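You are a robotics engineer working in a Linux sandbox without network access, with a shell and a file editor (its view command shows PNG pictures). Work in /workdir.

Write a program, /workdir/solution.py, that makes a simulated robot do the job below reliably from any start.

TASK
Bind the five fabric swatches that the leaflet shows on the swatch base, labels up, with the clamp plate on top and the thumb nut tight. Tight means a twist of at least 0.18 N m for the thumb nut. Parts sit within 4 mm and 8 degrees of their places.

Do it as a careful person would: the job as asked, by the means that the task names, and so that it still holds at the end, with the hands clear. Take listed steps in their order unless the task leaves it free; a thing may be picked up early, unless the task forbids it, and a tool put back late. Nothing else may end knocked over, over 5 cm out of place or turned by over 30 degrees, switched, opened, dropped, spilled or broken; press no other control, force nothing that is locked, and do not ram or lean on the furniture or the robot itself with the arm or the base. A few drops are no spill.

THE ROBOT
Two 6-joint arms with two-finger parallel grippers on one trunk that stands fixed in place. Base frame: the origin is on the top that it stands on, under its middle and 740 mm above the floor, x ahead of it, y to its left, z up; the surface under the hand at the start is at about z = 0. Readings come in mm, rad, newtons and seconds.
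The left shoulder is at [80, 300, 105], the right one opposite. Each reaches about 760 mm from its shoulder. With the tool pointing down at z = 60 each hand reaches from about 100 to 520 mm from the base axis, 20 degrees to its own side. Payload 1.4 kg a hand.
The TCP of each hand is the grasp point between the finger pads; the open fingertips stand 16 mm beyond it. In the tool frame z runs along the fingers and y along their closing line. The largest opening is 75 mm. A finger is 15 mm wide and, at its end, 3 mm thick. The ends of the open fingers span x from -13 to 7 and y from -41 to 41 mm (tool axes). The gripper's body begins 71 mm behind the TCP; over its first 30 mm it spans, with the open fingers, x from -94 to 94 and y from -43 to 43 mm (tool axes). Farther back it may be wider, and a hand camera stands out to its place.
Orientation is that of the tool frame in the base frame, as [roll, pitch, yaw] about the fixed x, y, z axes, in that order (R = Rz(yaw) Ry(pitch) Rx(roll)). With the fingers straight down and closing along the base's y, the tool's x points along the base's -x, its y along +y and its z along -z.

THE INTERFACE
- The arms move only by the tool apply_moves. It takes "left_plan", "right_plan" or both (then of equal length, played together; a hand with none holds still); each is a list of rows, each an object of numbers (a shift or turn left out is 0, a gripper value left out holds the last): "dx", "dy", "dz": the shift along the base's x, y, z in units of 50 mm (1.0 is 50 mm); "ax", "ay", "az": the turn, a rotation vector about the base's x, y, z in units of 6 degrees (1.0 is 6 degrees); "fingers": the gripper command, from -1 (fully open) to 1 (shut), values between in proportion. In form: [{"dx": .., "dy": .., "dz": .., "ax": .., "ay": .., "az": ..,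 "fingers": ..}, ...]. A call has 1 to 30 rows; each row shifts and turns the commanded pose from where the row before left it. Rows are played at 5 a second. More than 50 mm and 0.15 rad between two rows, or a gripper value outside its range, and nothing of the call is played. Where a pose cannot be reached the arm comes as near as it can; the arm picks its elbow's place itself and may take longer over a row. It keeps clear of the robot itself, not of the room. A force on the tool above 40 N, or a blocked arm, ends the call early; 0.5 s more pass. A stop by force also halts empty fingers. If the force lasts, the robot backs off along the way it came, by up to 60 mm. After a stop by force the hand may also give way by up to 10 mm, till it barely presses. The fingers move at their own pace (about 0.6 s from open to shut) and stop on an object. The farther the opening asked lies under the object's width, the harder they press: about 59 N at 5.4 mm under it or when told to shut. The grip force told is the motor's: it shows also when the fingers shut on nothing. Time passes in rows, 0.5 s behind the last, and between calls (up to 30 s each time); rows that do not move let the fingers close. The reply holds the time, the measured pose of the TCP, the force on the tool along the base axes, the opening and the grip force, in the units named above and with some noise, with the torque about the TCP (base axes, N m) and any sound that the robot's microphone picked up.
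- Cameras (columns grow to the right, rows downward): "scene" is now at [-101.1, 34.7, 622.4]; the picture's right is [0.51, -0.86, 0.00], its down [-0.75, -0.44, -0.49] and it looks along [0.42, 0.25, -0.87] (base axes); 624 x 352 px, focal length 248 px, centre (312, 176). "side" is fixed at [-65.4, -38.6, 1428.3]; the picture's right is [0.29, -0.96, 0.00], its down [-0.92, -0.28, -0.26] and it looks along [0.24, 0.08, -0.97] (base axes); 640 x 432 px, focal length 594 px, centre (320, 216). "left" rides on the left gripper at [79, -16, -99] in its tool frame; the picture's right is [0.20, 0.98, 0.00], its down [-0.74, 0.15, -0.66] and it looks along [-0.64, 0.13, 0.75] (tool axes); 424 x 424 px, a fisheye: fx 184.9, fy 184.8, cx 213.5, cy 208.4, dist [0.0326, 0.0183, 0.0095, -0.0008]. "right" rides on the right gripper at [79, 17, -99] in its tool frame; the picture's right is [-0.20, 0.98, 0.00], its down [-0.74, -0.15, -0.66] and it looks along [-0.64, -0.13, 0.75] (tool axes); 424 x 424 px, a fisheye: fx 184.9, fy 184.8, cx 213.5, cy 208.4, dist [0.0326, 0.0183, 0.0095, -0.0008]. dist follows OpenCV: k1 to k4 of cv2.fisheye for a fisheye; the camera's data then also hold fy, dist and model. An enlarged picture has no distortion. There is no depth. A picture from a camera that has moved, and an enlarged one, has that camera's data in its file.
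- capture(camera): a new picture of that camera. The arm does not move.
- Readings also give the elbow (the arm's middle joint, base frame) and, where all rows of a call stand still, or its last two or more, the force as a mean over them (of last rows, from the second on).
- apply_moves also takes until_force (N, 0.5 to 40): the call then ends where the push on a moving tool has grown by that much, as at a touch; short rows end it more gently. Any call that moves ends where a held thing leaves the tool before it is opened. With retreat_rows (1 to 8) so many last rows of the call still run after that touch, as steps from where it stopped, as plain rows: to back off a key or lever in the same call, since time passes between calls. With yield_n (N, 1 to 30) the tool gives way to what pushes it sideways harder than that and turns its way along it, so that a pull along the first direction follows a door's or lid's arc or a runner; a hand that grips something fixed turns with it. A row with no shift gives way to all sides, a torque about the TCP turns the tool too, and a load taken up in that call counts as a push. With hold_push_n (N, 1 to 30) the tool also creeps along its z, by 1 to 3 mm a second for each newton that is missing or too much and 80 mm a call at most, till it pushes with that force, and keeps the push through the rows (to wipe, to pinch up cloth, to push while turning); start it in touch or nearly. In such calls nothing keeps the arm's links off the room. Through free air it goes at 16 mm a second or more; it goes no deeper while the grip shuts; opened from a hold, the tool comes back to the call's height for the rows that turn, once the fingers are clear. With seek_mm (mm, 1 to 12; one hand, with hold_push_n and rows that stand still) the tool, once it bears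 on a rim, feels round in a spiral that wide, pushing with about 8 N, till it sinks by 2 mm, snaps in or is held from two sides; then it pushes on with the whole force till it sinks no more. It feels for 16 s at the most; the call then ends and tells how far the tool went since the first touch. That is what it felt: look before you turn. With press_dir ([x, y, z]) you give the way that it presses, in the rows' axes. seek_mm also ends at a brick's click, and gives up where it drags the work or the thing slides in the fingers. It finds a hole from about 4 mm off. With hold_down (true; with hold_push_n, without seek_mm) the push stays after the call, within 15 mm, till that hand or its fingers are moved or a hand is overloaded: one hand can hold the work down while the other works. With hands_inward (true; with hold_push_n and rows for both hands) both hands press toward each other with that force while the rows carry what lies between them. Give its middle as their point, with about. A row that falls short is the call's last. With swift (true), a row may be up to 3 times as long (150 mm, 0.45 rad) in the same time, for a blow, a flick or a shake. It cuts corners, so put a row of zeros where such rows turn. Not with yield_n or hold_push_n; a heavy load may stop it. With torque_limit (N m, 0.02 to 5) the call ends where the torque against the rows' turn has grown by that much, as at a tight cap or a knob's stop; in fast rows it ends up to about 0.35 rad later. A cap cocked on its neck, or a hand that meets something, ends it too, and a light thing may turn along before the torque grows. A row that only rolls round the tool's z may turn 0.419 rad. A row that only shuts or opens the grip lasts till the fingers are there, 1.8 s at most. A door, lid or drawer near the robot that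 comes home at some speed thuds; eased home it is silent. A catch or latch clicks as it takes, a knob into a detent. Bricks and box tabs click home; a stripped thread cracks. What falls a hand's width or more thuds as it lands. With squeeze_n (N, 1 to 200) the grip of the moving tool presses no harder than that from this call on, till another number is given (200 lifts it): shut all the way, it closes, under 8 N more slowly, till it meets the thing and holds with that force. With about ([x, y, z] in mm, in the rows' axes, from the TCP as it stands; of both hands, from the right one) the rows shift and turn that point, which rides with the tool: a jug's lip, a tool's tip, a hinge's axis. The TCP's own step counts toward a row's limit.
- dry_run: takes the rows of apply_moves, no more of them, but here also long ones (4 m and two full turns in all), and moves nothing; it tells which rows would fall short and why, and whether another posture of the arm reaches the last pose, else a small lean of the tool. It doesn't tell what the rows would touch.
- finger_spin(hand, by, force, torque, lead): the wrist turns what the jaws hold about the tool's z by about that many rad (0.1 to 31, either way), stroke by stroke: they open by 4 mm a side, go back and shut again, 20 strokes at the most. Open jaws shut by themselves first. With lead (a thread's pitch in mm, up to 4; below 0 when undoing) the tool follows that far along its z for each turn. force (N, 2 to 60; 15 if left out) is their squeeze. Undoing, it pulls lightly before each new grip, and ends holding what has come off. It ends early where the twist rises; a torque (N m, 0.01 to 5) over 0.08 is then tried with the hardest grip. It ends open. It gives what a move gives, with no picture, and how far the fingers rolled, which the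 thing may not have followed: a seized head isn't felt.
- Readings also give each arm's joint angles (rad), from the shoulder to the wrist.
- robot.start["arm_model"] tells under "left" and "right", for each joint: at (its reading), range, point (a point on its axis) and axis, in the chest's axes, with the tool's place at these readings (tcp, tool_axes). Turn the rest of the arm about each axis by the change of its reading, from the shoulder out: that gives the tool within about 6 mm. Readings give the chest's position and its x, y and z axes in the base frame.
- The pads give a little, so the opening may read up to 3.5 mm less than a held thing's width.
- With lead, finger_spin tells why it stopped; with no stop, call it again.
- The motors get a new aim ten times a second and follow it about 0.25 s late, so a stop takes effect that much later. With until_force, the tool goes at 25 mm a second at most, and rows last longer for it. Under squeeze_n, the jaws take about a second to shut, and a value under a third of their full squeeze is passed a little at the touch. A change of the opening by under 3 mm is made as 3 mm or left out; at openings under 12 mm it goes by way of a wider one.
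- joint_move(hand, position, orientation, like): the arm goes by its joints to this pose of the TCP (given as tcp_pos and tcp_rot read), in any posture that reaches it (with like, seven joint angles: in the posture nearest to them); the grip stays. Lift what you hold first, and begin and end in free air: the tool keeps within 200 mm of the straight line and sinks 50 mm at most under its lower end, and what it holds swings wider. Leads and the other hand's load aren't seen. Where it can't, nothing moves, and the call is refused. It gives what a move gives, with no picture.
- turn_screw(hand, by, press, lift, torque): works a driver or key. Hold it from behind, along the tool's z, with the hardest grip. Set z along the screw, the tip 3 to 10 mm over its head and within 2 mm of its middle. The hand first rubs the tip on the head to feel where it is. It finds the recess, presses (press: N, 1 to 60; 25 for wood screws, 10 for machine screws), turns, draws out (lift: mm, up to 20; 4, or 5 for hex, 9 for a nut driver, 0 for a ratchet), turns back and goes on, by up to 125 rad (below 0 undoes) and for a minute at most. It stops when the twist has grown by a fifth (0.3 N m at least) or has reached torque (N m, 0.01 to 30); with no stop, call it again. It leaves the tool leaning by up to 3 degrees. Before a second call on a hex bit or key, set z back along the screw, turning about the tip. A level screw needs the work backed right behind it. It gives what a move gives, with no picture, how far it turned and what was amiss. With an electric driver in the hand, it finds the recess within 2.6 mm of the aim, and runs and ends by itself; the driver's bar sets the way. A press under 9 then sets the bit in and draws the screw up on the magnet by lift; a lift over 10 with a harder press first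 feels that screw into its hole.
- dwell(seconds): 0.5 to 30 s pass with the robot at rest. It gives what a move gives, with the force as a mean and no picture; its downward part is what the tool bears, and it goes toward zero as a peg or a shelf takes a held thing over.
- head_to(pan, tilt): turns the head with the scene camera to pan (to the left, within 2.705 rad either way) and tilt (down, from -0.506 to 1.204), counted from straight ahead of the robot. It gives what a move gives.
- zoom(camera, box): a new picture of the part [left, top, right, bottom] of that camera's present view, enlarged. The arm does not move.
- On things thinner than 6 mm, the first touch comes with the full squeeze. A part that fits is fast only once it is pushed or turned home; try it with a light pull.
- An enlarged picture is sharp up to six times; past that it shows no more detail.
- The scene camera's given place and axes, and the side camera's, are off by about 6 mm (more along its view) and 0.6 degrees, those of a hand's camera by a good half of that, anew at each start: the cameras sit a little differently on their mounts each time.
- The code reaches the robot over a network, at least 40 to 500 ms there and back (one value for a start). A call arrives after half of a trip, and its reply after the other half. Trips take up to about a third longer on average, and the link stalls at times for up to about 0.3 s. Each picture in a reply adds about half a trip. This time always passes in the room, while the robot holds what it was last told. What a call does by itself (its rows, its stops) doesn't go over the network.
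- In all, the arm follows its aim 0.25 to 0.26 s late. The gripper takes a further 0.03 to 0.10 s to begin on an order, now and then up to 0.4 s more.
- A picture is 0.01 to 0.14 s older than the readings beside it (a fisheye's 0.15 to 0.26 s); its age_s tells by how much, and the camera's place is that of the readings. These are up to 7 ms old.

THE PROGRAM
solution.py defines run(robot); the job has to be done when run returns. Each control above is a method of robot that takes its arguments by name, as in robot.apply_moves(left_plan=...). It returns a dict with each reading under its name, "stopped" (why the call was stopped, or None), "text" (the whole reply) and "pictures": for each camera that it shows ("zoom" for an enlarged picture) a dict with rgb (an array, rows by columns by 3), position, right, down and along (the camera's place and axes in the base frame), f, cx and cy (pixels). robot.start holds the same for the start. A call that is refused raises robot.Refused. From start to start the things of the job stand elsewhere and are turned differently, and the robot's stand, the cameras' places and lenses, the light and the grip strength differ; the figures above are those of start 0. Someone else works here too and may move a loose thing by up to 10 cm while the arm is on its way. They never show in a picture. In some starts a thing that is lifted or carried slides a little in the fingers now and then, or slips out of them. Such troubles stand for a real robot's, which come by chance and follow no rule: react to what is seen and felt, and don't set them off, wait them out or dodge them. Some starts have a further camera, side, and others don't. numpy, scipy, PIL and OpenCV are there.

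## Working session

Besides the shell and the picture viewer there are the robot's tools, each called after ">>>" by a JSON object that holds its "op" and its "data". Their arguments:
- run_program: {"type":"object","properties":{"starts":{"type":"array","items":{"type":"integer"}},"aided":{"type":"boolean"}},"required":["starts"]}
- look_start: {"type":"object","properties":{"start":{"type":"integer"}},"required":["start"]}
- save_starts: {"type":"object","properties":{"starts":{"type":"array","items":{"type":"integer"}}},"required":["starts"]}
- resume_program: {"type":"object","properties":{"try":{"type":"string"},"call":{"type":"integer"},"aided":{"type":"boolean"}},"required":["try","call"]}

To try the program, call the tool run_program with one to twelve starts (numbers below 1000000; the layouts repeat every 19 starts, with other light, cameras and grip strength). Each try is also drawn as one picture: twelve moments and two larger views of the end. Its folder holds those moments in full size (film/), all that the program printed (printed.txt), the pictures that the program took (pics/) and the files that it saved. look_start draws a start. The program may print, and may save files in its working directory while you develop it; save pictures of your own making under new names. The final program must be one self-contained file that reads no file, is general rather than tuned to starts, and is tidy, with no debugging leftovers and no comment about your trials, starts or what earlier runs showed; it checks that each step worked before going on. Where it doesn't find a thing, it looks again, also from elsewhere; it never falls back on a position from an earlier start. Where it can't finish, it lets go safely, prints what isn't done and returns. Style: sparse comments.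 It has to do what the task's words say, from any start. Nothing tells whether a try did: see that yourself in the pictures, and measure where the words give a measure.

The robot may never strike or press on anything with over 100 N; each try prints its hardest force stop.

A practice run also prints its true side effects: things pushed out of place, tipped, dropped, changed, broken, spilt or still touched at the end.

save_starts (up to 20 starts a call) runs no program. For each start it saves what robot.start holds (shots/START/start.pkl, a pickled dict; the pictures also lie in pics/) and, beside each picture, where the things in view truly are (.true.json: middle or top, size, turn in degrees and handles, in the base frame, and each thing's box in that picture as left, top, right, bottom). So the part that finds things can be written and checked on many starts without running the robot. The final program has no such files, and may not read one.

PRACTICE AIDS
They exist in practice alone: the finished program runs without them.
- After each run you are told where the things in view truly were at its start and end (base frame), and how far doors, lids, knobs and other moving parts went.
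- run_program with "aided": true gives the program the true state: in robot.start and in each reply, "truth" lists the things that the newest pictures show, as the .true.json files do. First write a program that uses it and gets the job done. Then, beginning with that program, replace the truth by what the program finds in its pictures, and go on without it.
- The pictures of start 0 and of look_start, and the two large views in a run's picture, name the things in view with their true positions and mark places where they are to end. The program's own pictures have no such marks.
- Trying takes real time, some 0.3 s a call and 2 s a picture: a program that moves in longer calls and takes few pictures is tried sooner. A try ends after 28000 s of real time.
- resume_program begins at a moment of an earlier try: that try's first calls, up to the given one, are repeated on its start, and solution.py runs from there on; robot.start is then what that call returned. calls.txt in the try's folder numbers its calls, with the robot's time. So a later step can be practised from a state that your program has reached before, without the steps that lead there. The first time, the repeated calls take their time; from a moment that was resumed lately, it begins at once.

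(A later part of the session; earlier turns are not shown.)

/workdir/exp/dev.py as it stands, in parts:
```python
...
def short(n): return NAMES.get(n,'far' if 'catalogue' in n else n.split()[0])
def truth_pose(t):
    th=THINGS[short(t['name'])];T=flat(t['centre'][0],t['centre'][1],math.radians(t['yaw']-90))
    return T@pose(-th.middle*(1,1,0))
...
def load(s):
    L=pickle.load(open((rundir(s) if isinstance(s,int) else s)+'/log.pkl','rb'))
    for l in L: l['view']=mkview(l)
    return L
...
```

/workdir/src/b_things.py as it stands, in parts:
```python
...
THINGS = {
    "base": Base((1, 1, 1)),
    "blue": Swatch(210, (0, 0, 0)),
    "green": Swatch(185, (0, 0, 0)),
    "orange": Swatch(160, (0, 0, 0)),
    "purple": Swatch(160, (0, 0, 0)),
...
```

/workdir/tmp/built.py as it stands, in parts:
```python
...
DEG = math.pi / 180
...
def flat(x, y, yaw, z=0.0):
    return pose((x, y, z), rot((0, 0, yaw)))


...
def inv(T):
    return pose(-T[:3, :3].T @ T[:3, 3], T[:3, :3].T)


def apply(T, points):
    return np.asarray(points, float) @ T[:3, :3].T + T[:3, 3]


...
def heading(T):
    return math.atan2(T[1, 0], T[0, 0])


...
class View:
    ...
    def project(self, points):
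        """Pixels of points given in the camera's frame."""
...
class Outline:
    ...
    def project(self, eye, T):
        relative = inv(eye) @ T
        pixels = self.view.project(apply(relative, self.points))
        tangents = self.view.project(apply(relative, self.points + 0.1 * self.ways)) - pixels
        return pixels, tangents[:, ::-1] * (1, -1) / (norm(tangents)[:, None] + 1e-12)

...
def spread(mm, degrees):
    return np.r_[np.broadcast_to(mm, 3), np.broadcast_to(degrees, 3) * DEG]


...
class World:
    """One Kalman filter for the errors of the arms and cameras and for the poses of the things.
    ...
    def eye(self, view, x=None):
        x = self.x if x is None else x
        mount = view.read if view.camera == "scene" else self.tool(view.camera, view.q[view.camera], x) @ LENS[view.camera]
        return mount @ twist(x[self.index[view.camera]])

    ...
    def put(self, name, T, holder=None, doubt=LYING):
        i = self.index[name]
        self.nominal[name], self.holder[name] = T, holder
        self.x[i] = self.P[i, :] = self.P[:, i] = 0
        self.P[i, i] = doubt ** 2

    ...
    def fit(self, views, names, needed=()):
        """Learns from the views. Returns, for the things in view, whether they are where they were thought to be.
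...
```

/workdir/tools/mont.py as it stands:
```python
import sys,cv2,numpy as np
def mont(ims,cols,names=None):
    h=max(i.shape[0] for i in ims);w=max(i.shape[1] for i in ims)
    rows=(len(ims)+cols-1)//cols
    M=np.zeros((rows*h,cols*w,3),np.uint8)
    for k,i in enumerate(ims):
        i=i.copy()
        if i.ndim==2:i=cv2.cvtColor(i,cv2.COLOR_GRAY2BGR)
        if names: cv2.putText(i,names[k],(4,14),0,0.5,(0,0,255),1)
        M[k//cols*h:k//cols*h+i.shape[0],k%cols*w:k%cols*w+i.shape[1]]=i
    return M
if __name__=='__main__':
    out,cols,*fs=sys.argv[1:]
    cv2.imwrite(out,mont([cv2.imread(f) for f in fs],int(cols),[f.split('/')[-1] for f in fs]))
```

```bash
cd /workdir; cat src/c_world.py src/e_body.py
```

```text
# ---------------------------------------------------------------- pictures

class View:
    """A picture with its lens, the camera's pose as read, and the arms' state at the time."""

    def __init__(self, camera, picture, q, width):
        self.camera, self.q, self.width = camera, dict(q), dict(width)
        axes = np.column_stack([picture["right"], picture["down"], picture["along"]])
        self.read = pose(picture["position"], Rotation.from_matrix(axes).as_matrix())
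        if camera in SIDE:
            exact = inverse(camera, self.read @ inv(LENS[camera]))
            if exact is not None:
                self.q[camera] = exact
        self.focal = np.array([picture["f"], picture.get("fy", picture["f"])])
        self.centre = np.array([picture["cx"], picture["cy"]]) - 0.5
        self.fisheye = picture.get("dist") if picture.get("model") == "fisheye" else None
        self.rgb = np.asarray(picture["rgb"])
        self.size = np.array(self.rgb.shape[1::-1])
        self.smooth = cv2.GaussianBlur(self.rgb.astype(np.float32), (0, 0), 0.7)
        self.tensor = None

    def project(self, points):
        """Pixels of points given in the camera's frame."""
        if self.fisheye is None:
            return points[..., :2] / np.maximum(points[..., 2:], 1e-3) * self.focal + self.centre
        r = norm(points[..., :2]) + 1e-9
        t = np.arctan2(r, points[..., 2])
        bent = t * np.polyval([*self.fisheye[::-1], 1], t * t)
        return points[..., :2] * (bent / r)[..., None] * self.focal + self.centre

    def shows(self, pixels, border=4):
        inside = ((pixels > border) & (pixels < self.size - 1 - border)).all(-1)
        if self.fisheye is not None:
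            inside &= norm((pixels - self.centre) / self.focal) < 1.17
        return inside

    def sample(self, pixels, image=None):
        pixels = np.asarray(pixels, np.float32)
        grid = pixels.reshape(len(pixels), -1, 2)
        found = cv2.remap(self.smooth if image is None else image, grid, None, cv2.INTER_LINEAR,
                          borderMode=cv2.BORDER_REPLICATE)
        return found.reshape(pixels.shape[:-1] + (-1,))

    def edge_offsets(self, pixels, normals, signs, reach):
        """How far along its normal the best edge lies from each pixel; nan where there is none."""
        s = np.arange(-reach - 1.5, reach + 1.51, 0.5)
        across = pixels[:, None] + s[:, None] * normals[:, None]
        tangents = normals[:, None, ::-1] * (1, -1)
        profile = sum(self.sample(across + k * tangents) for k in (-1.5, -0.5, 0.5, 1.5)) / 4
        change = profile[:, 2:] - profile[:, :-2]
        slopes = cv2.GaussianBlur(norm(change) * (change.sum(-1) * signs[:, None] >= 0), (5, 1), 1)
        a, b, c, s = slopes[:, :-2], slopes[:, 1:-1], slopes[:, 2:], s[2:-2]
        merit = np.where((b > a) & (b >= c) & (b > 2.5), b * np.exp(-0.7 * (s / reach) ** 2), 0)
        rows, best = np.arange(len(pixels)), merit.argmax(1)
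        a, b, c = a[rows, best], b[rows, best], c[rows, best]
        return np.where(merit[rows, best] > 0, s[best] + 0.25 * (a - c) / np.minimum(a - 2 * b + c, -1e-6), np.nan)

    def edge_strength(self, pixels, normals):
        """From 0 to 1, how well an edge with that normal is borne out near each pixel."""
        if self.tensor is None:
            gx, gy = (cv2.Sobel(self.smooth, cv2.CV_32F, *d, scale=1 / 8) for d in ((1, 0), (0, 1)))
            tensor = np.dstack([(gx * gx).sum(2), (gx * gy).sum(2), (gy * gy).sum(2)])
            self.tensor = cv2.GaussianBlur(tensor / (tensor[..., :1] + tensor[..., 2:] + 60), (0, 0), 2)
        nx, ny = normals.T
        weights = np.column_stack([1.5 * nx * nx - 0.5 * ny * ny, 4 * nx * ny, 1.5 * ny * ny - 0.5 * nx * nx])
        return (self.sample(pixels, self.tensor) * weights).sum(-1) / 1.5


class Outline:
    """The points of one thing that lie on edges in one view."""

    def __init__(self, view, name, edges):
        self.view, self.name = view, name
        self.points, self.ways, self.signs = (np.concatenate(part) for part in zip(*edges))
        self.groups = np.repeat(np.arange(len(edges)), [len(edge[0]) for edge in edges])

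    def keep(self, chosen):
        self.points, self.ways, self.signs, self.groups = (
            part[chosen] for part in (self.points, self.ways, self.signs, self.groups))

    def project(self, eye, T):
        relative = inv(eye) @ T
        pixels = self.view.project(apply(relative, self.points))
        tangents = self.view.project(apply(relative, self.points + 0.1 * self.ways)) - pixels
        return pixels, tangents[:, ::-1] * (1, -1) / (norm(tangents)[:, None] + 1e-12)

    def rates(self, eye, T):
        """How the pixels move with a shift and a turn (about the base origin) of the thing."""
        points, back = apply(T, self.points), inv(eye)
        pixels = self.view.project(apply(back, points))
        moves = [0 * points + axis for axis in np.eye(3)] + [np.cross(axis, points) for axis in np.eye(3)]
        return np.stack([(self.view.project(apply(back, points + 1e-5 * m)) - pixels) / 1e-5 for m in moves], -1)


# ---------------------------------------------------------------- what is where

def spread(mm, degrees):
    return np.r_[np.broadcast_to(mm, 3), np.broadcast_to(degrees, 3) * DEG]


LYING = spread((4, 4, 0.02), (0.02, 0.02, 4))
PLAY = np.array([0.08, 0.08, 0.08, 0.16, 0.16, 0.2]) * DEG
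EDGE_NOISE = 1.2


class World:
    """One Kalman filter for the errors of the arms and cameras and for the poses of the things.

    A thing's pose is kept relative to its holder: the table (None), a hand or the swatch base.
    """

    def __init__(self):
        priors = {"scene": spread((4, 4, 8), 0.6)}
        for hand in SIDE:
            priors[hand, "foot"] = spread(14, (0.7, 0.7, 0.2))
            priors[hand, "joints"] = np.array([0.8, 1, 1, 3, 2.5, 2]) * DEG
            priors[hand, "sag"] = np.array([0.3, 0.3, 0.3, 0.3, 0.3, 0.3]) * DEG
            priors[hand, "play"] = PLAY
            priors[hand] = spread((2.2, 2.2, 4), 0.4)
        priors.update({name: LYING for name in THINGS})
        self.index = {key: np.arange(6 * k, 6 * k + 6) for k, key in enumerate(priors)}
        self.x = np.zeros(6 * len(priors))
        self.P = np.diag(np.concatenate(list(priors.values())) ** 2)
        self.nominal, self.holder = {}, {}
        self.q, self.width, self.seen_at = {}, {}, {}
        self.leaflet = None
        self.random = np.random.default_rng(0)
        for hand in SIDE:
            q = inverse(hand, hand_pose((380, 280 * SIDE[hand], 100), 0))
            tcp = self.tool(hand, q)[:3, 3]
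            J = self.jacobian(lambda x: shifted(self.tool(hand, q, x), -tcp), self.arm_keys(hand))[:3]
            self.P -= self.P @ J.T @ np.linalg.solve(J @ self.P @ J.T + 25 * np.eye(3), J @ self.P)

    def arm_keys(self, hand):
        return [(hand, part) for part in ("foot", "joints", "sag", "play")]

    def foot(self, hand, x):
        return pose(shoulder(hand)) @ twist(x[self.index[hand, "foot"]]) @ pose(-shoulder(hand))

    def joint_errors(self, hand, q, x):
        a, b, c = q[1], q[1] + q[2] - math.pi / 2, q[1] + q[2] + q[3] - math.pi
        loads = np.array([q[0], math.sin(a), math.cos(b), 2 * math.sin(c) + math.cos(q[5]), math.sin(q[5]), q[5]])
        return x[self.index[hand, "joints"]] + x[self.index[hand, "play"]] + x[self.index[hand, "sag"]] * loads

    def tool(self, hand, q=None, x=None):
        """Where the tool truly is when the joints read q."""
        q, x = self.q[hand] if q is None else q, self.x if x is None else x
        return self.foot(hand, x) @ forward(hand, q + self.joint_errors(hand, q, x))

    def joints(self, hand, T):
        """What the joints must read for the tool to be truly at T."""
        q = inverse(hand, inv(self.foot(hand, self.x)) @ T)
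        if q is None:
            return None
        return q - self.joint_errors(hand, q - self.joint_errors(hand, q, self.x), self.x)

    def eye(self, view, x=None):
        x = self.x if x is None else x
        mount = view.read if view.camera == "scene" else self.tool(view.camera, view.q[view.camera], x) @ LENS[view.camera]
        return mount @ twist(x[self.index[view.camera]])

    def own(self, name, x=None):
        """A thing's pose relative to its holder."""
        x, middle = self.x if x is None else x, THINGS[name].middle
        return self.nominal[name] @ pose(middle) @ twist(x[self.index[name]]) @ pose(-middle)

    def pose(self, name, q=None, x=None):
        if name is None:
            return np.eye(4)
        if name in SIDE:
            return self.tool(name, (q or self.q)[name], x)
        return self.pose(self.holder[name], q, x) @ self.own(name, x)

    def keys(self, name):
        return [] if name is None else self.arm_keys(name) if name in SIDE else [name] + self.keys(self.holder[name])

    def put(self, name, T, holder=None, doubt=LYING):
        i = self.index[name]
        self.nominal[name], self.holder[name] = T, holder
        self.x[i] = self.P[i, :] = self.P[:, i] = 0
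        self.P[i, i] = doubt ** 2

    def loosen(self, name, doubt):
        self.P[self.index[name], self.index[name]] += doubt ** 2

    def forget(self, name):
        self.nominal.pop(name, None)
        self.holder.pop(name, None)

    def held(self, hand):
        return next((name for name, holder in self.holder.items() if holder == hand), None)

    def jacobian(self, function, keys, x=None):
        x = self.x if x is None else x
        back, J = inv(function(x)), np.zeros((6, len(x)))
        for i in np.concatenate([self.index[key] for key in keys]):
            step = x.copy()
            step[i] += 1e-6
            D = (function(step) @ back) / 1e-6
            J[:, i] = D[0, 3], D[1, 3], D[2, 3], D[2, 1], D[0, 2], D[1, 0]
        return J

    def age(self, hand, q):
        """The joints' play is known the less the farther they have moved since the last picture."""
        moved = abs(q - self.seen_at.get(hand, q))
        self.seen_at[hand] = q
        keep = np.exp(-(moved + moved.max()) / 0.8)
        i = self.index[hand, "play"]
        self.x[i] *= keep
        self.P[i, :] *= keep[:, None]
        self.P[:, i] *= keep
        self.P[i, i] += PLAY ** 2 * (1 - keep ** 2)

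    def arm_solids(self, hand, q, width, own_eye=False):
        T = self.tool(hand, q)
        solids = [placed(solid, T @ pose((0, s * width / 2, 0))) for s in FINGERS for solid in FINGERS[s]]
        solids += [placed(solid, T) for solid in PALM + ([] if own_eye else [CAMERA_STALK])]
        links = frames(hand, q + self.joint_errors(hand, q, self.x))
        return solids + [placed(solid, self.foot(hand, self.x) @ F) for solid, F in zip(LINK_SOLIDS, links)]

    def robot_solids(self, view):
        solids = PEDESTALS + MAST
        for hand in SIDE:
            solids = solids + self.arm_solids(hand, view.q[hand], view.width[hand], hand == view.camera)
        return solids

    def outlines(self, view, names, x):
        eye, robot, out = self.eye(view, x), self.robot_solids(view), []
        poses = {name: self.pose(name, view.q, x) for name in self.holder}
        solids = {name: [placed(solid, T) for solid in THINGS[name].solids] for name, T in poses.items()}
        for name in names:
            if name in SIDE:
                out.append(Outline(view, name, jaw_edges()))
                continue
            thing, T = THINGS[name], poses[name]
            local = apply(inv(T), eye[:3, 3])
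            pixel = norm(local - np.clip(local, thing.lo, thing.hi) / 2 - thing.middle / 2) / view.focal[0]
            if pixel > 2.2:
                continue
            outline = Outline(view, name, thing.edges(local, pixel))
            spots = apply(T, outline.points)
            seen = view.shows(view.project(apply(inv(eye), spots)))
            if seen.sum() < 8:
                continue
            others = [solid for other in solids if other != name for solid in solids[other]]
            seen &= ~hidden(robot + others, eye[:3, 3], spots, 0.5 + 1.5 * pixel)
            for solid in solids[name][1:]:
                seen &= ~hidden([solid], eye[:3, 3], spots, 1.0) | (distance(solid, spots) < 0.5)
            outline.keep(seen)
            if seen.sum() >= 8 and np.linalg.eigvalsh(outline.ways.T @ outline.ways)[1] > 2.5:
                out.append(outline)
        return out

    def linearise(self, outlines, x):
        """For each outline, how its pixels move with the state."""
        eyes, things, out = {}, {}, []
        for o in outlines:
            view = o.view
            if view not in eyes:
                keys = [view.camera] + (self.arm_keys(view.camera) if view.camera in SIDE else [])
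                eyes[view] = self.jacobian(lambda y: self.eye(view, y), keys, x)
            if o.name not in things:
                things[o.name] = self.jacobian(lambda y: self.pose(o.name, view.q, y), self.keys(o.name), x)
            out.append(o.rates(self.eye(view, x), self.pose(o.name, view.q, x)) @ (things[o.name] - eyes[view]))
        return out

    def traces(self, outlines, x):
        eyes = {view: self.eye(view, x) for view in {o.view for o in outlines}}
        return [o.project(eyes[o.view], self.pose(o.name, o.view.q, x)) for o in outlines]

    def guesses(self, outlines):
        """States to start a fit from: the present one and, if it is vague, the best of many drawn round it."""
        rates = self.linearise(outlines, self.x)
        root = np.linalg.cholesky(self.P + 1e-14 * np.eye(len(self.x)))
        if max(np.median(norm((J @ root).reshape(len(J), -1))) for J in rates) < 3:
            return [self.x]
        traces = self.traces(outlines, self.x)
        every = max(1, sum(len(J) for J in rates) // 250)

        def merit(draws):
            total = 0
            for o, J, (pixels, normals) in zip(outlines, rates, traces):
                moved = pixels[::every] + np.moveaxis(J[::every] @ (root @ draws.T), 2, 0)
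                total = total + o.view.edge_strength(moved, normals[::every]).sum(1)
            return total

        draws = self.random.normal(size=(1500, len(self.x))) * 1.15
        for width in (0.25, 0.12):
            best = draws[np.argsort(-merit(draws))[:12]]
            trials = best[:, None] + width * self.random.normal(size=(12, 60, len(self.x)))
            trials[:, 0] = best
            draws = trials[np.arange(12), merit(trials.reshape(720, -1)).reshape(12, 60).argmax(1)]
        return [self.x + root @ draw for draw in draws[np.argsort(-merit(draws))[:3]]] + [self.x]

    def refine(self, views, names, x):
        """Pulls the outlines onto the pictures' edges. Returns state, covariance and what each edge bore out."""
        prior = np.linalg.inv(self.P + 1e-14 * np.eye(len(x)))
        for reach in (9, 6, 4, 2.5, 2.5):
            if reach in (9, 4):
                outlines = [o for view in views for o in self.outlines(view, names, x)]
                if not outlines:
                    return x, self.P, {}
                rates = self.linearise(outlines, x)
            traces = self.traces(outlines, x)
            offsets = np.concatenate([o.view.edge_offsets(*trace, o.signs, reach) for o, trace in zip(outlines, traces)])
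            J = np.vstack([np.einsum("ni,nik->nk", normals, R) for (_, normals), R in zip(traces, rates)])
            found, offsets, step = np.isfinite(offsets), np.nan_to_num(offsets), np.zeros(len(x))
            for scale in (1, 0.5, 0.3, 0.25):
                weights = found / (1 + ((offsets - J @ step) / (scale * reach)) ** 2) ** 2 / EDGE_NOISE ** 2
                information = prior + J.T @ (J * weights[:, None])
                left = offsets - J @ step
                step = np.linalg.solve(information, J.T @ (weights * offsets) + prior @ (self.x - x))
            x = x + step
        hits, tally = found & (abs(left) < 1.6), {}
        for o, part in zip(outlines, np.split(hits, np.cumsum([len(o.points) for o in outlines]))):
            tally.setdefault(o.name, []).extend(
                (part[o.groups == g].sum(), (o.groups == g).sum()) for g in np.unique(o.groups))
        return x, np.linalg.inv(information), tally

    def fit(self, views, names, needed=()):
        """Learns from the views. Returns, for the things in view, whether they are where they were thought to be.

        Nothing is learnt unless the needed things are borne out.
        """
        names, verdict = [name for name in names if name in self.holder or name in SIDE], {}
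        for view in views:
            if view.camera in SIDE:
                self.age(view.camera, view.q[view.camera])
        outlines = [o for view in views for o in self.outlines(view, names, self.x)]
        starts = self.guesses(outlines) if outlines else []
        while starts:
            best = None
            for start in starts:
                result = self.refine(views, names, start)
                hits, total = np.sum([(0, 0)] + [edge for edges in result[2].values() for edge in edges], 0)
                if best is None or hits > best[0]:
                    best = hits, result
                if hits > 0.88 * total:
                    break
            x, P, tally = best[1]
            good = {name: borne_out(edges) for name, edges in tally.items()}
            verdict.update(good)
            if all(good.values()):
                if all(good.get(name) for name in needed):
                    self.x, self.P = x, (P + P.T) / 2
                break
            names = [name for name in tally if good[name]]
            starts = [x] if names else []
        return verdict


def borne_out(edges):
    """Whether enough of a thing's edges, each given as (points found, points tried), were found."""
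    shares = [hits / tried for hits, tried in edges if tried >= 3]
    hits, tried = np.sum(edges, 0)
    return bool(len(shares) >= 2 and hits > 0.55 * tried and np.mean(shares) > 0.62)


# ---------------------------------------------------------------- moving and looking

class Body:
    """Leads the arms and takes pictures. Goals are true poses; the world turns them into poses as read."""

    def __init__(self, robot, world):
        self.robot, self.world, self.read = robot, world, {}
        self.note(robot.start)
        self.aim = dict(self.read)

    def note(self, reply):
        self.reply = reply
        for hand in SIDE:
            turn = Rotation.from_euler("xyz", reply[hand + "_tcp_rot"]).as_matrix()
            self.read[hand] = pose(reply[hand + "_tcp_pos"], turn)
            q, exact = np.delete(reply[hand + "_joint angles"], 2), inverse(hand, self.read[hand])
            self.world.q[hand] = exact if exact is not None and abs(exact - q).max() < 0.01 else q
            self.world.width[hand] = reply[hand + "_width"]
        return reply

    def play(self, paths, rest=2, **options):
        """Leads each hand's aim through its list of poses as read. Returns why it was stopped, if it was."""
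        length = max(map(len, paths.values())) + rest
        plans = {}
        for hand, path in paths.items():
            path = [self.aim[hand]] + path
            path += path[-1:] * (length + 1 - len(path))
            steps = [np.r_[(B[:3, 3] - A[:3, 3]) / 50, rotvec(B @ inv(A)) / (6 * DEG)] for A, B in zip(path, path[1:])]
            plans[hand + "_plan"] = [dict(zip(("dx", "dy", "dz", "ax", "ay", "az"), step.round(5).tolist())) for step in steps]
            self.aim[hand] = path[-1]
        for k in range(0, length, 30):
            self.note(self.robot.apply_moves(**{key: rows[k:k + 30] for key, rows in plans.items()}, **options))
            if self.reply["stopped"]:
                self.aim.update({hand: self.read[hand] for hand in paths})
                return self.reply["stopped"]
        return None

    def as_read(self, hand, T):
        q = self.world.joints(hand, T)
        if q is None:
            raise Failed("a pose is out of reach")
        return forward(hand, q)

    def straight(self, hand, goal, step):
        start = self.aim[hand]
        n = math.ceil(max(norm(goal[:3, 3] - start[:3, 3]) / step, norm(rotvec(goal @ inv(start))) / min(0.12, 0.012 * step), 1))
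        return [between(start, goal, (k + 1) / n) for k in range(n)]

    def line(self, hand, T, step=12, rest=2, **options):
        return self.play({hand: self.straight(hand, self.as_read(hand, T), step)}, rest, **options)

    def swing(self, hand, route, step=30):
        """Poses as read along straight lines between the route's joint angles."""
        path = []
        for a, b in zip(route, route[1:]):
            fine = forward(hand, np.linspace(a, b, 41))
            shift = norm(np.diff(fine[:, :3, 3], axis=0)).max() * 40
            n = math.ceil(max(shift / step, norm(rotvec(fine[1] @ inv(fine[0]))) * 40 / (0.0038 * step), 1))
            path += list(forward(hand, np.linspace(a, b, n + 1)[1:]))
        return path

    def fingers(self, hand, width, **options):
        row = {"fingers": float(np.clip(1 - 2 * width / OPEN, -1, 1))}
        self.note(self.robot.apply_moves(**{hand + "_plan": [row, {}]}, **options))
        return self.world.width[hand]

    def wait(self, seconds):
        self.note(self.robot.dwell(seconds=seconds))

    def view(self, camera, window=None):
        if window is None:
            picture = self.robot.capture(camera=camera)["pictures"][camera]
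        else:
            picture = self.robot.zoom(camera=camera, box=[int(v) for v in window])["pictures"]["zoom"]
        return View(camera, picture, self.world.q, self.world.width)
```

```bash
cd /workdir; cat exp/dev.py exp/x0.py; cat tools/bx.sh tools/ml.py; ls runs
```

```text
import sys,pickle,glob,time,os
sys.path[:0]=['/workdir/tools']
from mont import mont
_src=''.join(open(f).read() for f in sorted(glob.glob('/workdir/src/[a-y]_*.py')))
open('/workdir/tmp/built.py','w').write(_src)
exec(compile(_src,'/workdir/tmp/built.py','exec'))
np.set_printoptions(precision=2,suppress=True,linewidth=170)
NAMES={'swatch base':'base','clamp plate':'plate','thumb nut':'nut','pink catalogue':'pink book','brown catalogue':'brown book'}
def short(n): return NAMES.get(n,'far' if 'catalogue' in n else n.split()[0])
def truth_pose(t):
    th=THINGS[short(t['name'])];T=flat(t['centre'][0],t['centre'][1],math.radians(t['yaw']-90))
    return T@pose(-th.middle*(1,1,0))
def rundir(s): return glob.glob(f'/workdir/runs/00[78]_start{s}')[0]
def mkview(l):
    r=l['read'];return View(l['cam'],l['pic'],{h:np.delete(np.array(r[h+'_joint angles']),2) for h in SIDE},{h:r[h+'_width'] for h in SIDE})
def load(s):
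    L=pickle.load(open((rundir(s) if isinstance(s,int) else s)+'/log.pkl','rb'))
    for l in L: l['view']=mkview(l)
    return L
def draw(W,view,names=None,k=1.5,solids=False):
    im=cv2.resize(view.rgb[:,:,::-1],None,fx=k,fy=k,interpolation=cv2.INTER_CUBIC);eye=W.eye(view)
    if solids:
        u,v=np.meshgrid(np.arange(0,im.shape[1],2),np.arange(0,im.shape[0],2));d=(np.dstack([u,v]).reshape(-1,2)/k-view.centre)/view.focal
        if view.fisheye is None: D=np.c_[d,np.ones(len(d))]
        else:
            r=norm(d)+1e-9;t=r.copy()
            for _ in range(8): t=r/np.polyval([*view.fisheye[::-1],1],t*t)
            D=np.c_[d/r[:,None]*np.sin(t)[:,None],np.cos(t)]
        m=hidden(W.robot_solids(view)+FOOT_PLATES,eye[:3,3],apply(eye,D*2000)).reshape(u.shape).astype(np.uint8)
        cs,_=cv2.findContours(m,cv2.RETR_LIST,cv2.CHAIN_APPROX_NONE);cv2.drawContours(im,[c*2 for c in cs],-1,(255,255,0),1)
    os_=W.outlines(view,names or list(W.holder),W.x)
    for o,(px,n) in zip(os_,W.traces(os_,W.x)):
        e=view.edge_offsets(px,n,o.signs,2.5)
        for p,ee in zip(px,e): cv2.circle(im,tuple(((p+.5)*k-.5).round().astype(int)),1,(0,255,0) if abs(ee)<1.6 else (0,0,255),-1)
    return im

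# ---- experiment helpers
import pickle
np.set_printoptions(precision=2,suppress=True,linewidth=170)
NAMES={'swatch base':'base','clamp plate':'plate','thumb nut':'nut','pink catalogue':'pink book','brown catalogue':'brown book'}
def short(n): return NAMES.get(n,'far' if 'catalogue' in n else n.split()[0])
def truth_pose(t):
    th=THINGS[short(t['name'])];T=flat(t['centre'][0],t['centre'][1],math.radians(t['yaw']-90))
    return T@pose(-th.middle*(1,1,0))
class X:
    def __init__(s,robot,state=None):
        s.W=World() if state is None else pickle.load(open(state,'rb'));s.B=Body(robot,s.W);s.r=robot;s.log=[]
        if state is None:
            for t in robot.start['truth']:
                if short(t['name']) in THINGS: s.W.put(short(t['name']),truth_pose(t),None,spread((2,2,.02),(.02,.02,1)))
    def show(s,h,tag=''):
        r=s.B.reply;T=s.W.tool(h)
        print('%-10s t=%.1f'%(tag,r['time_s']),'true',T[:3,3],'lag',s.B.read[h][:3,3]-s.B.aim[h][:3,3],rotvec(s.B.read[h]@inv(s.B.aim[h]))/DEG,'F',r.get(h+'_mean force',r[h+'_contact_force']),'M',r[h+'_torque'],'w',r[h+'_width'],r[h+'_finger_force'],r['stopped'] or '')
    def go(s,h,T,rest=3):
        q=s.W.joints(h,T);assert slack(q)>0.02,('reach',T[:3,3],q)
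        s.B.play({h:s.B.swing(h,[s.W.q[h],q])},rest)
    def look(s,h,names,window=None,tag='',needed=()):
        v=s.B.view(h,window);r=s.W.fit([v],names,needed);v.tensor=None;s.log.append((tag,v.camera,v.rgb,draw(s.W,v,[n for n in names if n in s.W.holder or n in SIDE])));print('look',tag,r);return r
    def window(s,h,pts,least=70):
        f=s.r.start['pictures'].get(h) if s.r.start.get('pictures') else None
        if f is not None: s.lens=getattr(s,'lens',{});s.lens[h]=f
        v=View(h,s.lens[h],s.W.q,s.W.width);v.q=dict(s.W.q)
        px=v.project(apply(inv(s.W.eye(v)),pts));c=(px.max(0)+px.min(0))/2;r=max(least/2,(px.max(0)-px.min(0)).max()/2+8)
        return np.clip([c[0]-r,c[1]-r,c[0]+r,c[1]+r],0,423)
    def save(s):
        pickle.dump(s.log,open('log.pkl','wb'));pickle.dump(s.W.__dict__,open('world.pkl','wb'))
def draw(W,view,names,k=1):
    im=view.rgb[:,:,::-1].copy();os_=W.outlines(view,names,W.x)
    for o,(px,n) in zip(os_,W.traces(os_,W.x)):
        e=view.edge_offsets(px,n,o.signs,2.5)
        for p,ee in zip(px,e): cv2.circle(im,tuple(p.round().astype(int)),1,(0,255,0) if abs(ee)<1.6 else (0,0,255),-1)
    return im
def pick(s,h,name,gx,ds=(0,math.pi),z=17):
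    W,B=s.W,s.B;P=W.pose(name)
    G=max((hand_pose((gx,0,z),d) for d in ds),key=lambda G:slack(W.joints(h,P@G)))
    s.go(h,shifted(P@G,(0,0,55)));r=s.look(h,THINGS,None,'hover');P=W.pose(name)
    if not r.get(name):
        t=[t for t in s.r.capture(camera=h)['truth'] if short(t['name'])==name][0];print('moved',t['centre']);W.put(name,truth_pose(t),None,spread((2,2,.02),(.02,.02,1)));return pick(s,h,name,gx,ds,z)
    B.line(h,shifted(P@G,(0,0,20)));s.look(h,[name],s.window(h,apply(P,corners((-20,-28,0),(min(60,THINGS[name].hi[0]),28,10)))),'low');P=W.pose(name)
    B.line(h,shifted(P@G,(0,0,6)));B.line(h,shifted(P@G,(0,0,-1)),step=2,rest=3);s.show(h,'down')
    B.fingers(h,0);s.show(h,'grip')
    own=inv(W.tool(h))@W.pose(name);own[1,3]=0
    W.put(name,own,h,spread((1.5,1,1.5),(2,2,2)))
    B.line(h,shifted(P@G,(0,0,50)),step=6);s.show(h,'lifted');assert W.width[h]>15
def rel(s,name):
    T=inv(s.W.pose('base'))@s.W.pose(name);return 'rel %s %s'%(T[:3,3],rotvec(T)/DEG)
def goal(s,h,name,d): return s.W.pose('base')@pose(d)@inv(s.W.own(name))
def steer(s,h,at,point,top,target,trim,tol=0.45):
    """at(x,y,z): tool pose; point(): xyz of the hole in base frame"""
    W,B=s.W,s.B
    for rnd in range(8):
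        for z in ((12,10,8,6.3,4.8,3.5,2.5) if rnd==0 else (9,6.3,4.8,3.5,2.5)):
            B.play({h:B.straight(h,shifted(B.as_read(h,at(*target,top+z)),trim),4)},rest=0)
            e=np.r_[target,top+z]-point()
            if z==2.5 and norm(e[:2])<tol+.05*rnd: return rnd
            if z<9: trim+=W.pose('base')[:3,:3]@(e*(.7,.7,.5))
    return -1
#!/bin/sh
cd /workdir; cat src/[a-y]_*.py exp/x0.py exp/$1.py > solution.py; python3 -m py_compile solution.py
import sys,pickle,cv2,glob
sys.path.insert(0,'/workdir/tools')
from mont import mont
d=sorted(glob.glob('/workdir/runs/*'+sys.argv[1]+'*'))[-1];L=pickle.load(open(d+'/log.pkl','rb'))
idx=list(range(len(L)))
if len(sys.argv)>2: idx=eval(sys.argv[2],{'I':idx,'T':lambda *t:[i for i in idx if any(x in L[i][0] for x in t)]})
print(d,len(L))
cv2.imwrite('/workdir/tmp/a.png',mont([L[i][3] for i in idx],min(4,len(idx)),['%d %s'%(i,L[i][0]) for i in idx]))
002_start1
003_start17
004_start1
005_start1
006_start1
007_start19
007_start20
007_start21
007_start22
007_start23
007_start24
007_start25
007_start26
007_start27
007_start28
008_start29
008_start30
008_start31
008_start32
008_start33
008_start34
008_start35
008_start36
008_start37
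009_start1
010_start20
011_start23
012_start23
013_start23
014_start23
015_start23
```

```bash
cd /workdir; cat exp/x6.py; cat exp/x5.py; cat exp/t8.py; cat exp/t7.py
```

```text
def run(robot):
    s=X(robot);W,B=s.W,s.B
    try: body(s,W,B)
    finally: s.save()
def body(s,W,B):
    h='left'
    s.look(h,[h],[135,150,295,220],'tips');s.look(h,THINGS,None,'v0')
    name='nut';P=W.pose(name);W.put(name,flat(P[0,3],P[1,3],-1.0),None,spread((2,2,.02),.02))
    pick(s,h,name,0,(0,),z=18);s.go(h,shifted(W.tool(h),(0,0,55)))
    def zn(tag,need=()): return s.look(h,[name],s.window(h,apply(W.pose(name),corners((-20,-20,-8),(20,20,14)))),tag,need)
    zn('nut');print(W.own(name)[:3,3],rotvec(W.own(name)[:3,:3]@DOWN)/DEG,np.sqrt(np.diag(W.P)[W.index[name]])/spread(1,1))
    def ng(*d):
        T=hand_pose((0,0,0),0.2);return shifted(T,apply(W.pose('base'),d)-apply(T@W.own(name),(0,0,0)))
    for d in ((45,0,98),(0,-24,96),(0,24,96)):
        s.go(h,ng(*d));s.look(h,['base',name],s.window(h,np.vstack([apply(W.pose('base'),corners((-35,-40,16),(40,40,86))),apply(W.pose(name),corners((-13,-13,0),(13,13,14)))])),'nutside');print(rel(s,name))
    point=lambda:(inv(W.pose('base'))@W.pose(name))[:3,3]
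    trim=np.zeros(3)
    for off in ((0,0),(1.5,0),(-1.5,0),(0,1.5),(0,-1.5),(3,0),(0,3),(0,0)):
        n=steer(s,h,ng,point,86.5,np.array(off,float),trim);a=point()
        B.play({h:B.straight(h,shifted(B.as_read(h,ng(*off,81.5)),trim),1.5)},rest=1);print(off,'rounds',n,a,point(),'F',B.reply[h+'_contact_force'],'trim',trim)
        if off==(0,0): zn('on',['x'])
    B.play({h:[shifted(B.aim[h],(0,0,2))]});s.show(h,'eased')
    for k in range(4):
        t=B.reply['time_s'];B.note(s.r.finger_spin(hand=h,by=6.3,force=15,torque=0.06,lead=1.0));s.show(h,'spin');print([l for l in B.reply['text'].split('\n') if not l.startswith(('left_','right_','chest','head','time'))],'%.1f'%(B.reply['time_s']-t),rel(s,name))
        zn('spun',['x']);print([(t['name'],t['centre'],t['yaw']) for t in s.r.capture(camera=h)['truth'] if short(t['name']) in('nut','base')])
def run(robot):
    s=X(robot);W,B=s.W,s.B;h='left';D=[]
    def rec(tag): D.append((tag,B.reply['time_s'],inverse(h,B.aim[h]),W.q[h].copy(),B.aim[h][:3,3].copy(),B.read[h][:3,3].copy(),B.reply[h+'_contact_force']))
    rec('start');B.wait(2);rec('start')
    s.go(h,hand_pose((330,330,110),0.2));rec('go')
    for k in range(3): B.wait(1);rec('wait')
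    for j in range(6):
        step=[.1,.1,.1,.15,.15,.25][j]*DEG
        for sg in [1]*6+[-1]*12+[1]*6:
            q=inverse(h,B.aim[h]);q[j]+=sg*step;B.play({h:[forward(h,q)]},rest=0);rec('j%d'%j)
    for k in range(3): B.wait(2);rec('wait')
    for step in (1,2):
        for k in range(14): B.play({h:[shifted(B.aim[h],(0,0,-step))]},rest=0);rec('down%d'%step)
        for k in range(2): B.wait(1);rec('wait')
        B.play({h:B.straight(h,shifted(B.aim[h],(0,0,14*step)),5)});rec('up')
    pickle.dump(D,open('d.pkl','wb'))
from dev import *
C={};ims=[];data={}
for s in range(19,38):
    L=load(s);W=World();W.q=L[0]['view'].q
    T={t['name']:t for l in L[::-1] for t in l['truth']}
    for l in L: T.update({t['name']:t for t in l['truth']})
    for n,t in T.items():
        if short(n) in THINGS: W.put(short(n),truth_pose(t),None,spread((1,1,.02),(.02,.02,.5)))
    for l in L:
        if l['tag'] in('tips0','tips1'): W.fit([l['view']],[l['cam']])
    tiles=[l['view'] for l in L if l['tag']=='tile'];W.fit(tiles,THINGS)
    sets=[('scene',tiles)]+[(l['cam'],[l['view']]) for l in L if l['tag'] in('v1','v2','v3') and not(s in(33,35) and l['tag']=='v1')]
    g=np.stack(np.meshgrid(np.arange(60,640,8.),np.arange(-600,600,8.),[0.]),-1).reshape(-1,3)
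    def samp(views,P):
        out=[]
        for v in views:
            eye=W.eye(v);px=v.project(apply(inv(eye),P));k=v.shows(px)&~hidden(W.robot_solids(v),eye[:3,3],P,3)&(norm(P-eye[:3,3])/v.focal[0]<2.5)
            if k.any(): out.append(v.sample(px[k])[:,0] if v.sample(px[k]).ndim==3 else v.sample(px[k]))
        return np.vstack(out) if out else np.zeros((0,3))
    for cam,views in sets:
        if cam!='scene': W.fit(views,THINGS)
        tab=samp(views,g);lg=np.log(tab+8);b=lg.mean(1);k=b>np.percentile(b,45);ref=np.median(lg[k],0)
        C.setdefault(('table',cam=='scene'),[]).append(np.r_[np.median(lg,0)-ref]);C.setdefault(('abs',cam=='scene'),[]).append(ref)
        for n in W.holder:
            th=THINGS[n];P=np.random.uniform(th.lo+4,th.hi-4,(200,3));P[:,2]=th.hi[2]
            c=samp(views,apply(W.pose(n),P))
            if len(c)>100: C.setdefault((n,cam=='scene'),[]).append(np.median(np.log(c+8),0)-ref)
    if s<25: ims.append(L[[l['tag'] for l in L].index('whole')]['view'].rgb[:,:,::-1])
M=np.array([[1/3,1/3,1/3],[1,-1,0],[0,-1,1]])
for k in sorted(C): a=np.array(C[k])@M.T;print('%-22s'%(k,),len(a),np.median(a,0),a.std(0),a.min(0),a.max(0))
cv2.imwrite('/workdir/tmp/a.png',mont(ims,3))
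from dev import *
ims=[];names=[]
def mark(W,v,T,tag):
    eye=W.eye(v);P=lambda p:v.project(apply(inv(eye)@T,p))
    pts=P([(0,0,16),(0,0,87),(30,0,16),(30,0,74)])
    if not v.shows(pts).sum()>=3: return
    c=(pts.max(0)+pts.min(0))/2;r=max(30,(pts.max(0)-pts.min(0)).max()/2+20);k=230/r
    im=cv2.resize(v.rgb[:,:,::-1],None,fx=k,fy=k,interpolation=cv2.INTER_CUBIC)
    for x,top in POSTS:
        for z,rad in((16,3),(top,1.75),(top-2.5,3)):
            for p in P(ring(x,z,rad,1)[0]): cv2.circle(im,tuple(((p+.5)*k-.5).round().astype(int)),1,(0,255,0),-1)
    ims.append(cv2.getRectSubPix(im,(460,460),tuple((c*k).tolist())));names.append(tag)
import dev
Base.edges=lambda self,eye,pixel:Block.edges(self,eye,pixel)
for s in (19,20,23,26,28,31,'/workdir/runs/006_start1'):
    L=load(s);W=World();W.q=L[0]['view'].q
    T={t['name']:t for l in L[::-1] for t in l['truth'] or []}
    for n,t in T.items():
        if short(n) in THINGS: W.put(short(n),truth_pose(t),None,spread((1,1,.02),(.02,.02,.5)))
    for l in L:
        if l['tag'] in('tips0','tips1'): W.fit([l['view']],[l['cam']])
    for l in L:
        if l['cam'] in SIDE:
            v=W.fit([l['view']],THINGS)
            if v.get('base') and (l['box'] is not None or l['tag']=='v2'): mark(W,l['view'],W.pose('base'),'%s %s%s'%(str(s)[-3:],l['cam'][0],l['tag']))
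print(len(ims))
cv2.imwrite('/workdir/tmp/a.png',mont(ims[-12:],4,names[-12:]))
```

View /workdir/tmp/a.png

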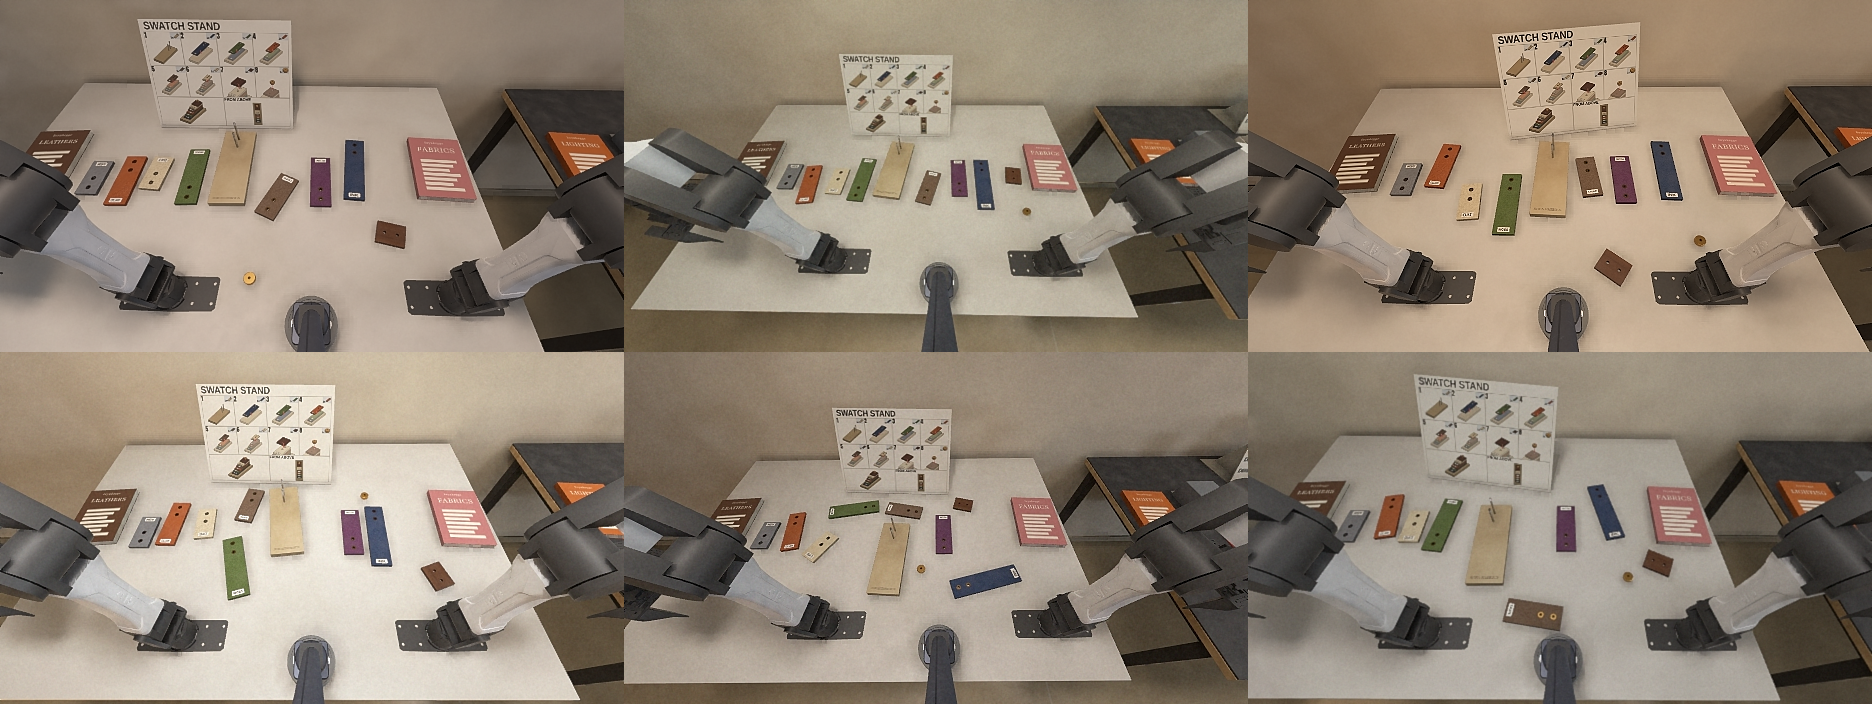

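```bash
cd /workdir; cat > /tmp/lay.py <<'E'
import sys;sys.path.insert(0,'/workdir/exp')
from dev import *
for i in range(19):
    T=pickle.load(open(f'tmp/layout{i}.pkl','rb'))
    T=T.values() if isinstance(T,dict) else T
    print(i,' '.join('%s(%d,%d,%d)'%(short(t['name'])[:6],*truth_pose(t)[:2,3],heading(truth_pose(t))/DEG) if short(t['name']) in THINGS else ('L(%d,%d,%d)'%(*t['centre'][:2],t['yaw']) if 'leaf' in t['name'] else '') for t in sorted(T,key=lambda t:t['name'])))
L=load(19);print([(l['tag'],l['cam'],l['box']) for l in L])
print([t for t in L[0]['truth'] if 'leaf' in t['name']])
E
OMP_NUM_THREADS=1 python3 /tmp/lay.py
```

```text
0 blue(484,-123,175) brown (414,755,-176) brown(261,114,-25) plate(203,-173,-103) cream(337,438,-4) green(293,330,2) grey(319,600,0) L(650,277,-90)  orange(407,512,-179) pink b(404,-355,177) purple(294,-20,0) base(492,225,-179) nut(90,135,-16)
1 blue(414,-157,179) brown (414,705,-176) brown(265,51,-14) plate(348,-268,-7) cream(368,365,176) green(272,287,-5) grey(319,550,0) L(665,166,-91) orange(381,473,-174) pink b(404,-405,177) purple(294,-70,0) base(483,153,171) nut(217,-285,-93)
2 blue(473,-303,177) brown (414,605,-176) brown(410,-68,-173) plate(95,-128,54) cream(313,255,-176) green(347,147,179) grey(319,450,0) L(634,-22,-81) orange(464,351,175) pink b(404,-505,177) purple(294,-170,0) base(452,29,177) nut(166,-332,91)
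3 blue(427,-195,179) brown (414,655,-176) brown(505,190,169) plate(221,-328,-160) cream(419,329,-174) green(308,228,-164) grey(319,500,0) L(656,140,-92) orange(446,421,178) pink b(404,-455,177) purple(294,-120,0) base(490,90,-174) nut(494,-174,-130)
4 blue(158,-58,-76) brown (414,755,-176) brown(451,79,78) plate(491,-84,-105) cream(336,375,149) green(481,244,100) grey(319,600,0) L(650,160,-93)  orange(431,519,-170) pink b(404,-355,177) purple(294,-20,0) base(357,145,176) nut(218,53,79)
5 blue(503,-122,-168) brown (414,755,-176) brown(95,12,81) plate(234,-278,64) cream(389,420,-180) green(291,346,-6) grey(319,600,0) L(620,222,-99)  orange(451,515,-170) pink b(404,-355,177) purple(294,-20,0) base(393,190,-179) nut(198,-178,-176)
6 blue(565,-253,178) brown (364,705,-176) brown(207,10,5) plate(459,-34,-144) cream(459,391,173) green(456,275,171) grey(269,550,0) L(613,146,-89)  orange(304,471,179) pink b(354,-405,177) purple(244,-70,0) base(411,177,-177) nut(420,-125,-81)
7 blue(479,-262,89) brown (414,555,-176) brown(350,-127,171) plate(512,-374,-33) cream(459,179,-177) green(201,108,112) grey(319,400,0) L(649,62,-91) orange(413,319,179) pink b(404,-555,177) purple(294,-220,0) base(460,1,179) nut(361,-282,171)
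8 blue(416,-171,176) brown (364,705,-176) brown(362,5,179) plate(267,-276,48) cream(378,374,-6) green(219,266,4) grey(269,550,0) L(616,153,-88)  orange(314,354,179) pink b(354,-405,177) purple(244,-70,0) base(450,161,-170) nut(108,-155,-148)
9 blue(434,-418,179) brown (414,455,-176) brown(468,-240,-180) plate(600,-394,-40) cream(383,103,-105) green(166,110,-81) grey(319,300,0) L(632,-27,-97) orange(402,220,-177) pink b(404,-655,177) purple(294,-320,0) base(435,-131,-180) nut(121,-372,117)
10 blue(444,-191,-179) brown (414,655,-176) brown(455,-26,-176) plate(357,-320,126) cream(407,343,-20) green(281,230,0) grey(319,500,0) L(623,-7,-86) orange(263,318,162) pink b(404,-455,177) purple(294,-120,0) base(436,134,-177) nut(566,-271,36)
11 blue(585,-215,-153) brown (414,655,-176) brown(402,-27,171) plate(341,-295,-121) cream(445,331,-180) green(341,232,-172) grey(319,500,0) L(634,84,-96) orange(412,419,-178) pink b(404,-455,177) purple(294,-120,0) base(462,113,179) nut(232,-228,-127)
12 blue(354,-162,2) brown (414,705,-176) brown(334,28,-166) plate(205,-208,-65) cream(357,370,-9) green(226,267,4) grey(319,550,0) L(635,238,-89) orange(393,459,179) pink b(404,-405,177) purple(294,-70,0) base(440,141,175) nut(146,-101,-157)
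13 blue(450,-204,176) brown (414,655,-176) brown(300,-43,8) plate(326,-303,31) cream(518,282,-159) green(211,248,0) grey(319,500,0) L(619,-31,-89) orange(424,407,-179) pink b(404,-455,177) purple(294,-120,0) base(452,131,-164) nut(188,-45,133)
14 blue(591,-162,-105) brown (414,655,-176) brown(455,-18,-177) plate(329,-259,93) cream(475,359,-154) green(313,242,-172) grey(319,500,0) L(641,176,-87) orange(337,322,158) pink b(404,-455,177) purple(294,-120,0) base(445,97,-178) nut(254,-359,-119)
15 blue(474,-175,-176) brown (364,705,-176) brown(256,12,156) plate(540,-188,12) cream(228,463,170) green(405,336,-172) grey(269,550,0) L(605,189,-90)  orange(444,486,-3) pink b(354,-405,177) purple(244,-70,0) base(444,205,-171) nut(93,-21,85)
16 blue(204,-614,128) brown (414,455,-176) brown(153,-168,-65) plate(577,-382,-19) cream(309,127,171) green(293,15,7) grey(319,300,0) L(658,-52,-87) orange(496,218,-171) pink b(404,-655,177) purple(294,-320,0) base(477,-155,164) nut(331,-477,108)
17 blue(224,-300,2) brown (414,555,-176) brown(497,-293,100) plate(445,-413,33) cream(333,154,-1) green(128,-11,81) grey(319,400,0) L(666,7,-92) orange(327,296,-170) pink b(404,-555,177) purple(294,-220,0) base(309,-34,7) nut(181,-438,132)
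18 blue(381,-200,3) brown (364,705,-176) brown(392,13,171) plate(44,-107,-116) cream(309,407,-179) green(206,292,1) grey(269,550,0) L(552,135,-88)  orange(368,460,-1) pink b(354,-405,177) purple(244,-70,0) base(373,157,-172) nut(310,-243,-8)
[('v0', 'left', None), ('tips0', 'left', [145, 150, 285, 220]), ('v0', 'right', None), ('tips0', 'right', [142, 150, 282, 220]), ('v1', 'left', None), ('tips1', 'left', [145, 150, 285, 220]), ('v1', 'right', None), ('tips1', 'right', [142, 150, 282, 220]), ('v2', 'left', None), ('v2', 'right', None), ('v3', 'left', None), ('v3', 'right', None), ('v4', 'left', None), ('v4', 'right', None), ('whole', 'scene', None), ('tile', 'scene', [0, np.float64(96.82670443382338), 212, np.float64(213.80795886802008)]), ('tile', 'scene', [204, np.float64(96.82670443382338), 420, np.float64(213.80795886802008)]), ('tile', 'scene', [412, np.float64(96.82670443382338), 624, np.float64(213.80795886802008)]), ('tile', 'scene', [0, np.float64(207.80795886802008), 212, np.float64(324.78921330221675)]), ('tile', 'scene', [204, np.float64(207.80795886802008), 420, np.float64(324.78921330221675)]), ('tile', 'scene', [412, np.float64(207.80795886802008), 624, np.float64(324.78921330221675)])]
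[{'name': 'leaflet', 'centre': [650.0, 277.0, 133.0], 'size': [420.0, 193.0, 265.0], 'yaw': -90.0, 'tilt': 0, 'foot_top_z': [0.0, 265.0]}]
```

```bash
cd /workdir; cat > exp/t9.py <<'E'
from dev import *
ims=[]
for s in (19,21,24,28):
    L=load(s);W=World();W.q=L[0]['view'].q
    T={t['name']:t for l in L[::-1] for t in l['truth']}
    for l in L: T.update({t['name']:t for t in l['truth']})
    for n,t in T.items():
        if short(n) in THINGS: W.put(short(n),truth_pose(t),None,spread((.3,.3,.02),(.02,.02,.2)))
    W.fit([l['view'] for l in L if l['tag']=='tile'],THINGS)
    v=[l['view'] for l in L if l['tag']=='whole'][0];t=T['leaflet'];P=flat(*t['centre'][:2],math.radians(t['yaw']+90))
    k=4;im=cv2.resize(v.rgb[:,:,::-1],None,fx=k,fy=k,interpolation=cv2.INTER_CUBIC)
    pts=[(x,y,z) for y in(-210,210) for x,z in((-96,0),(38,265),(96,0))]
    px=v.project(apply(inv(W.eye(v))@P,pts))
    for p in px: cv2.circle(im,tuple(((p+.5)*k-.5).round().astype(int)),3,(0,0,255),-1)
    ims.append(cv2.getRectSubPix(im,(800,600),tuple((px.mean(0)*k-(0,30)).tolist())))
cv2.imwrite('/workdir/tmp/a.png',np.vstack([np.hstack(ims[:2]),np.hstack(ims[2:])]))
E
cd exp; OMP_NUM_THREADS=1 python3 t9.py
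```

```text
(no output)
```

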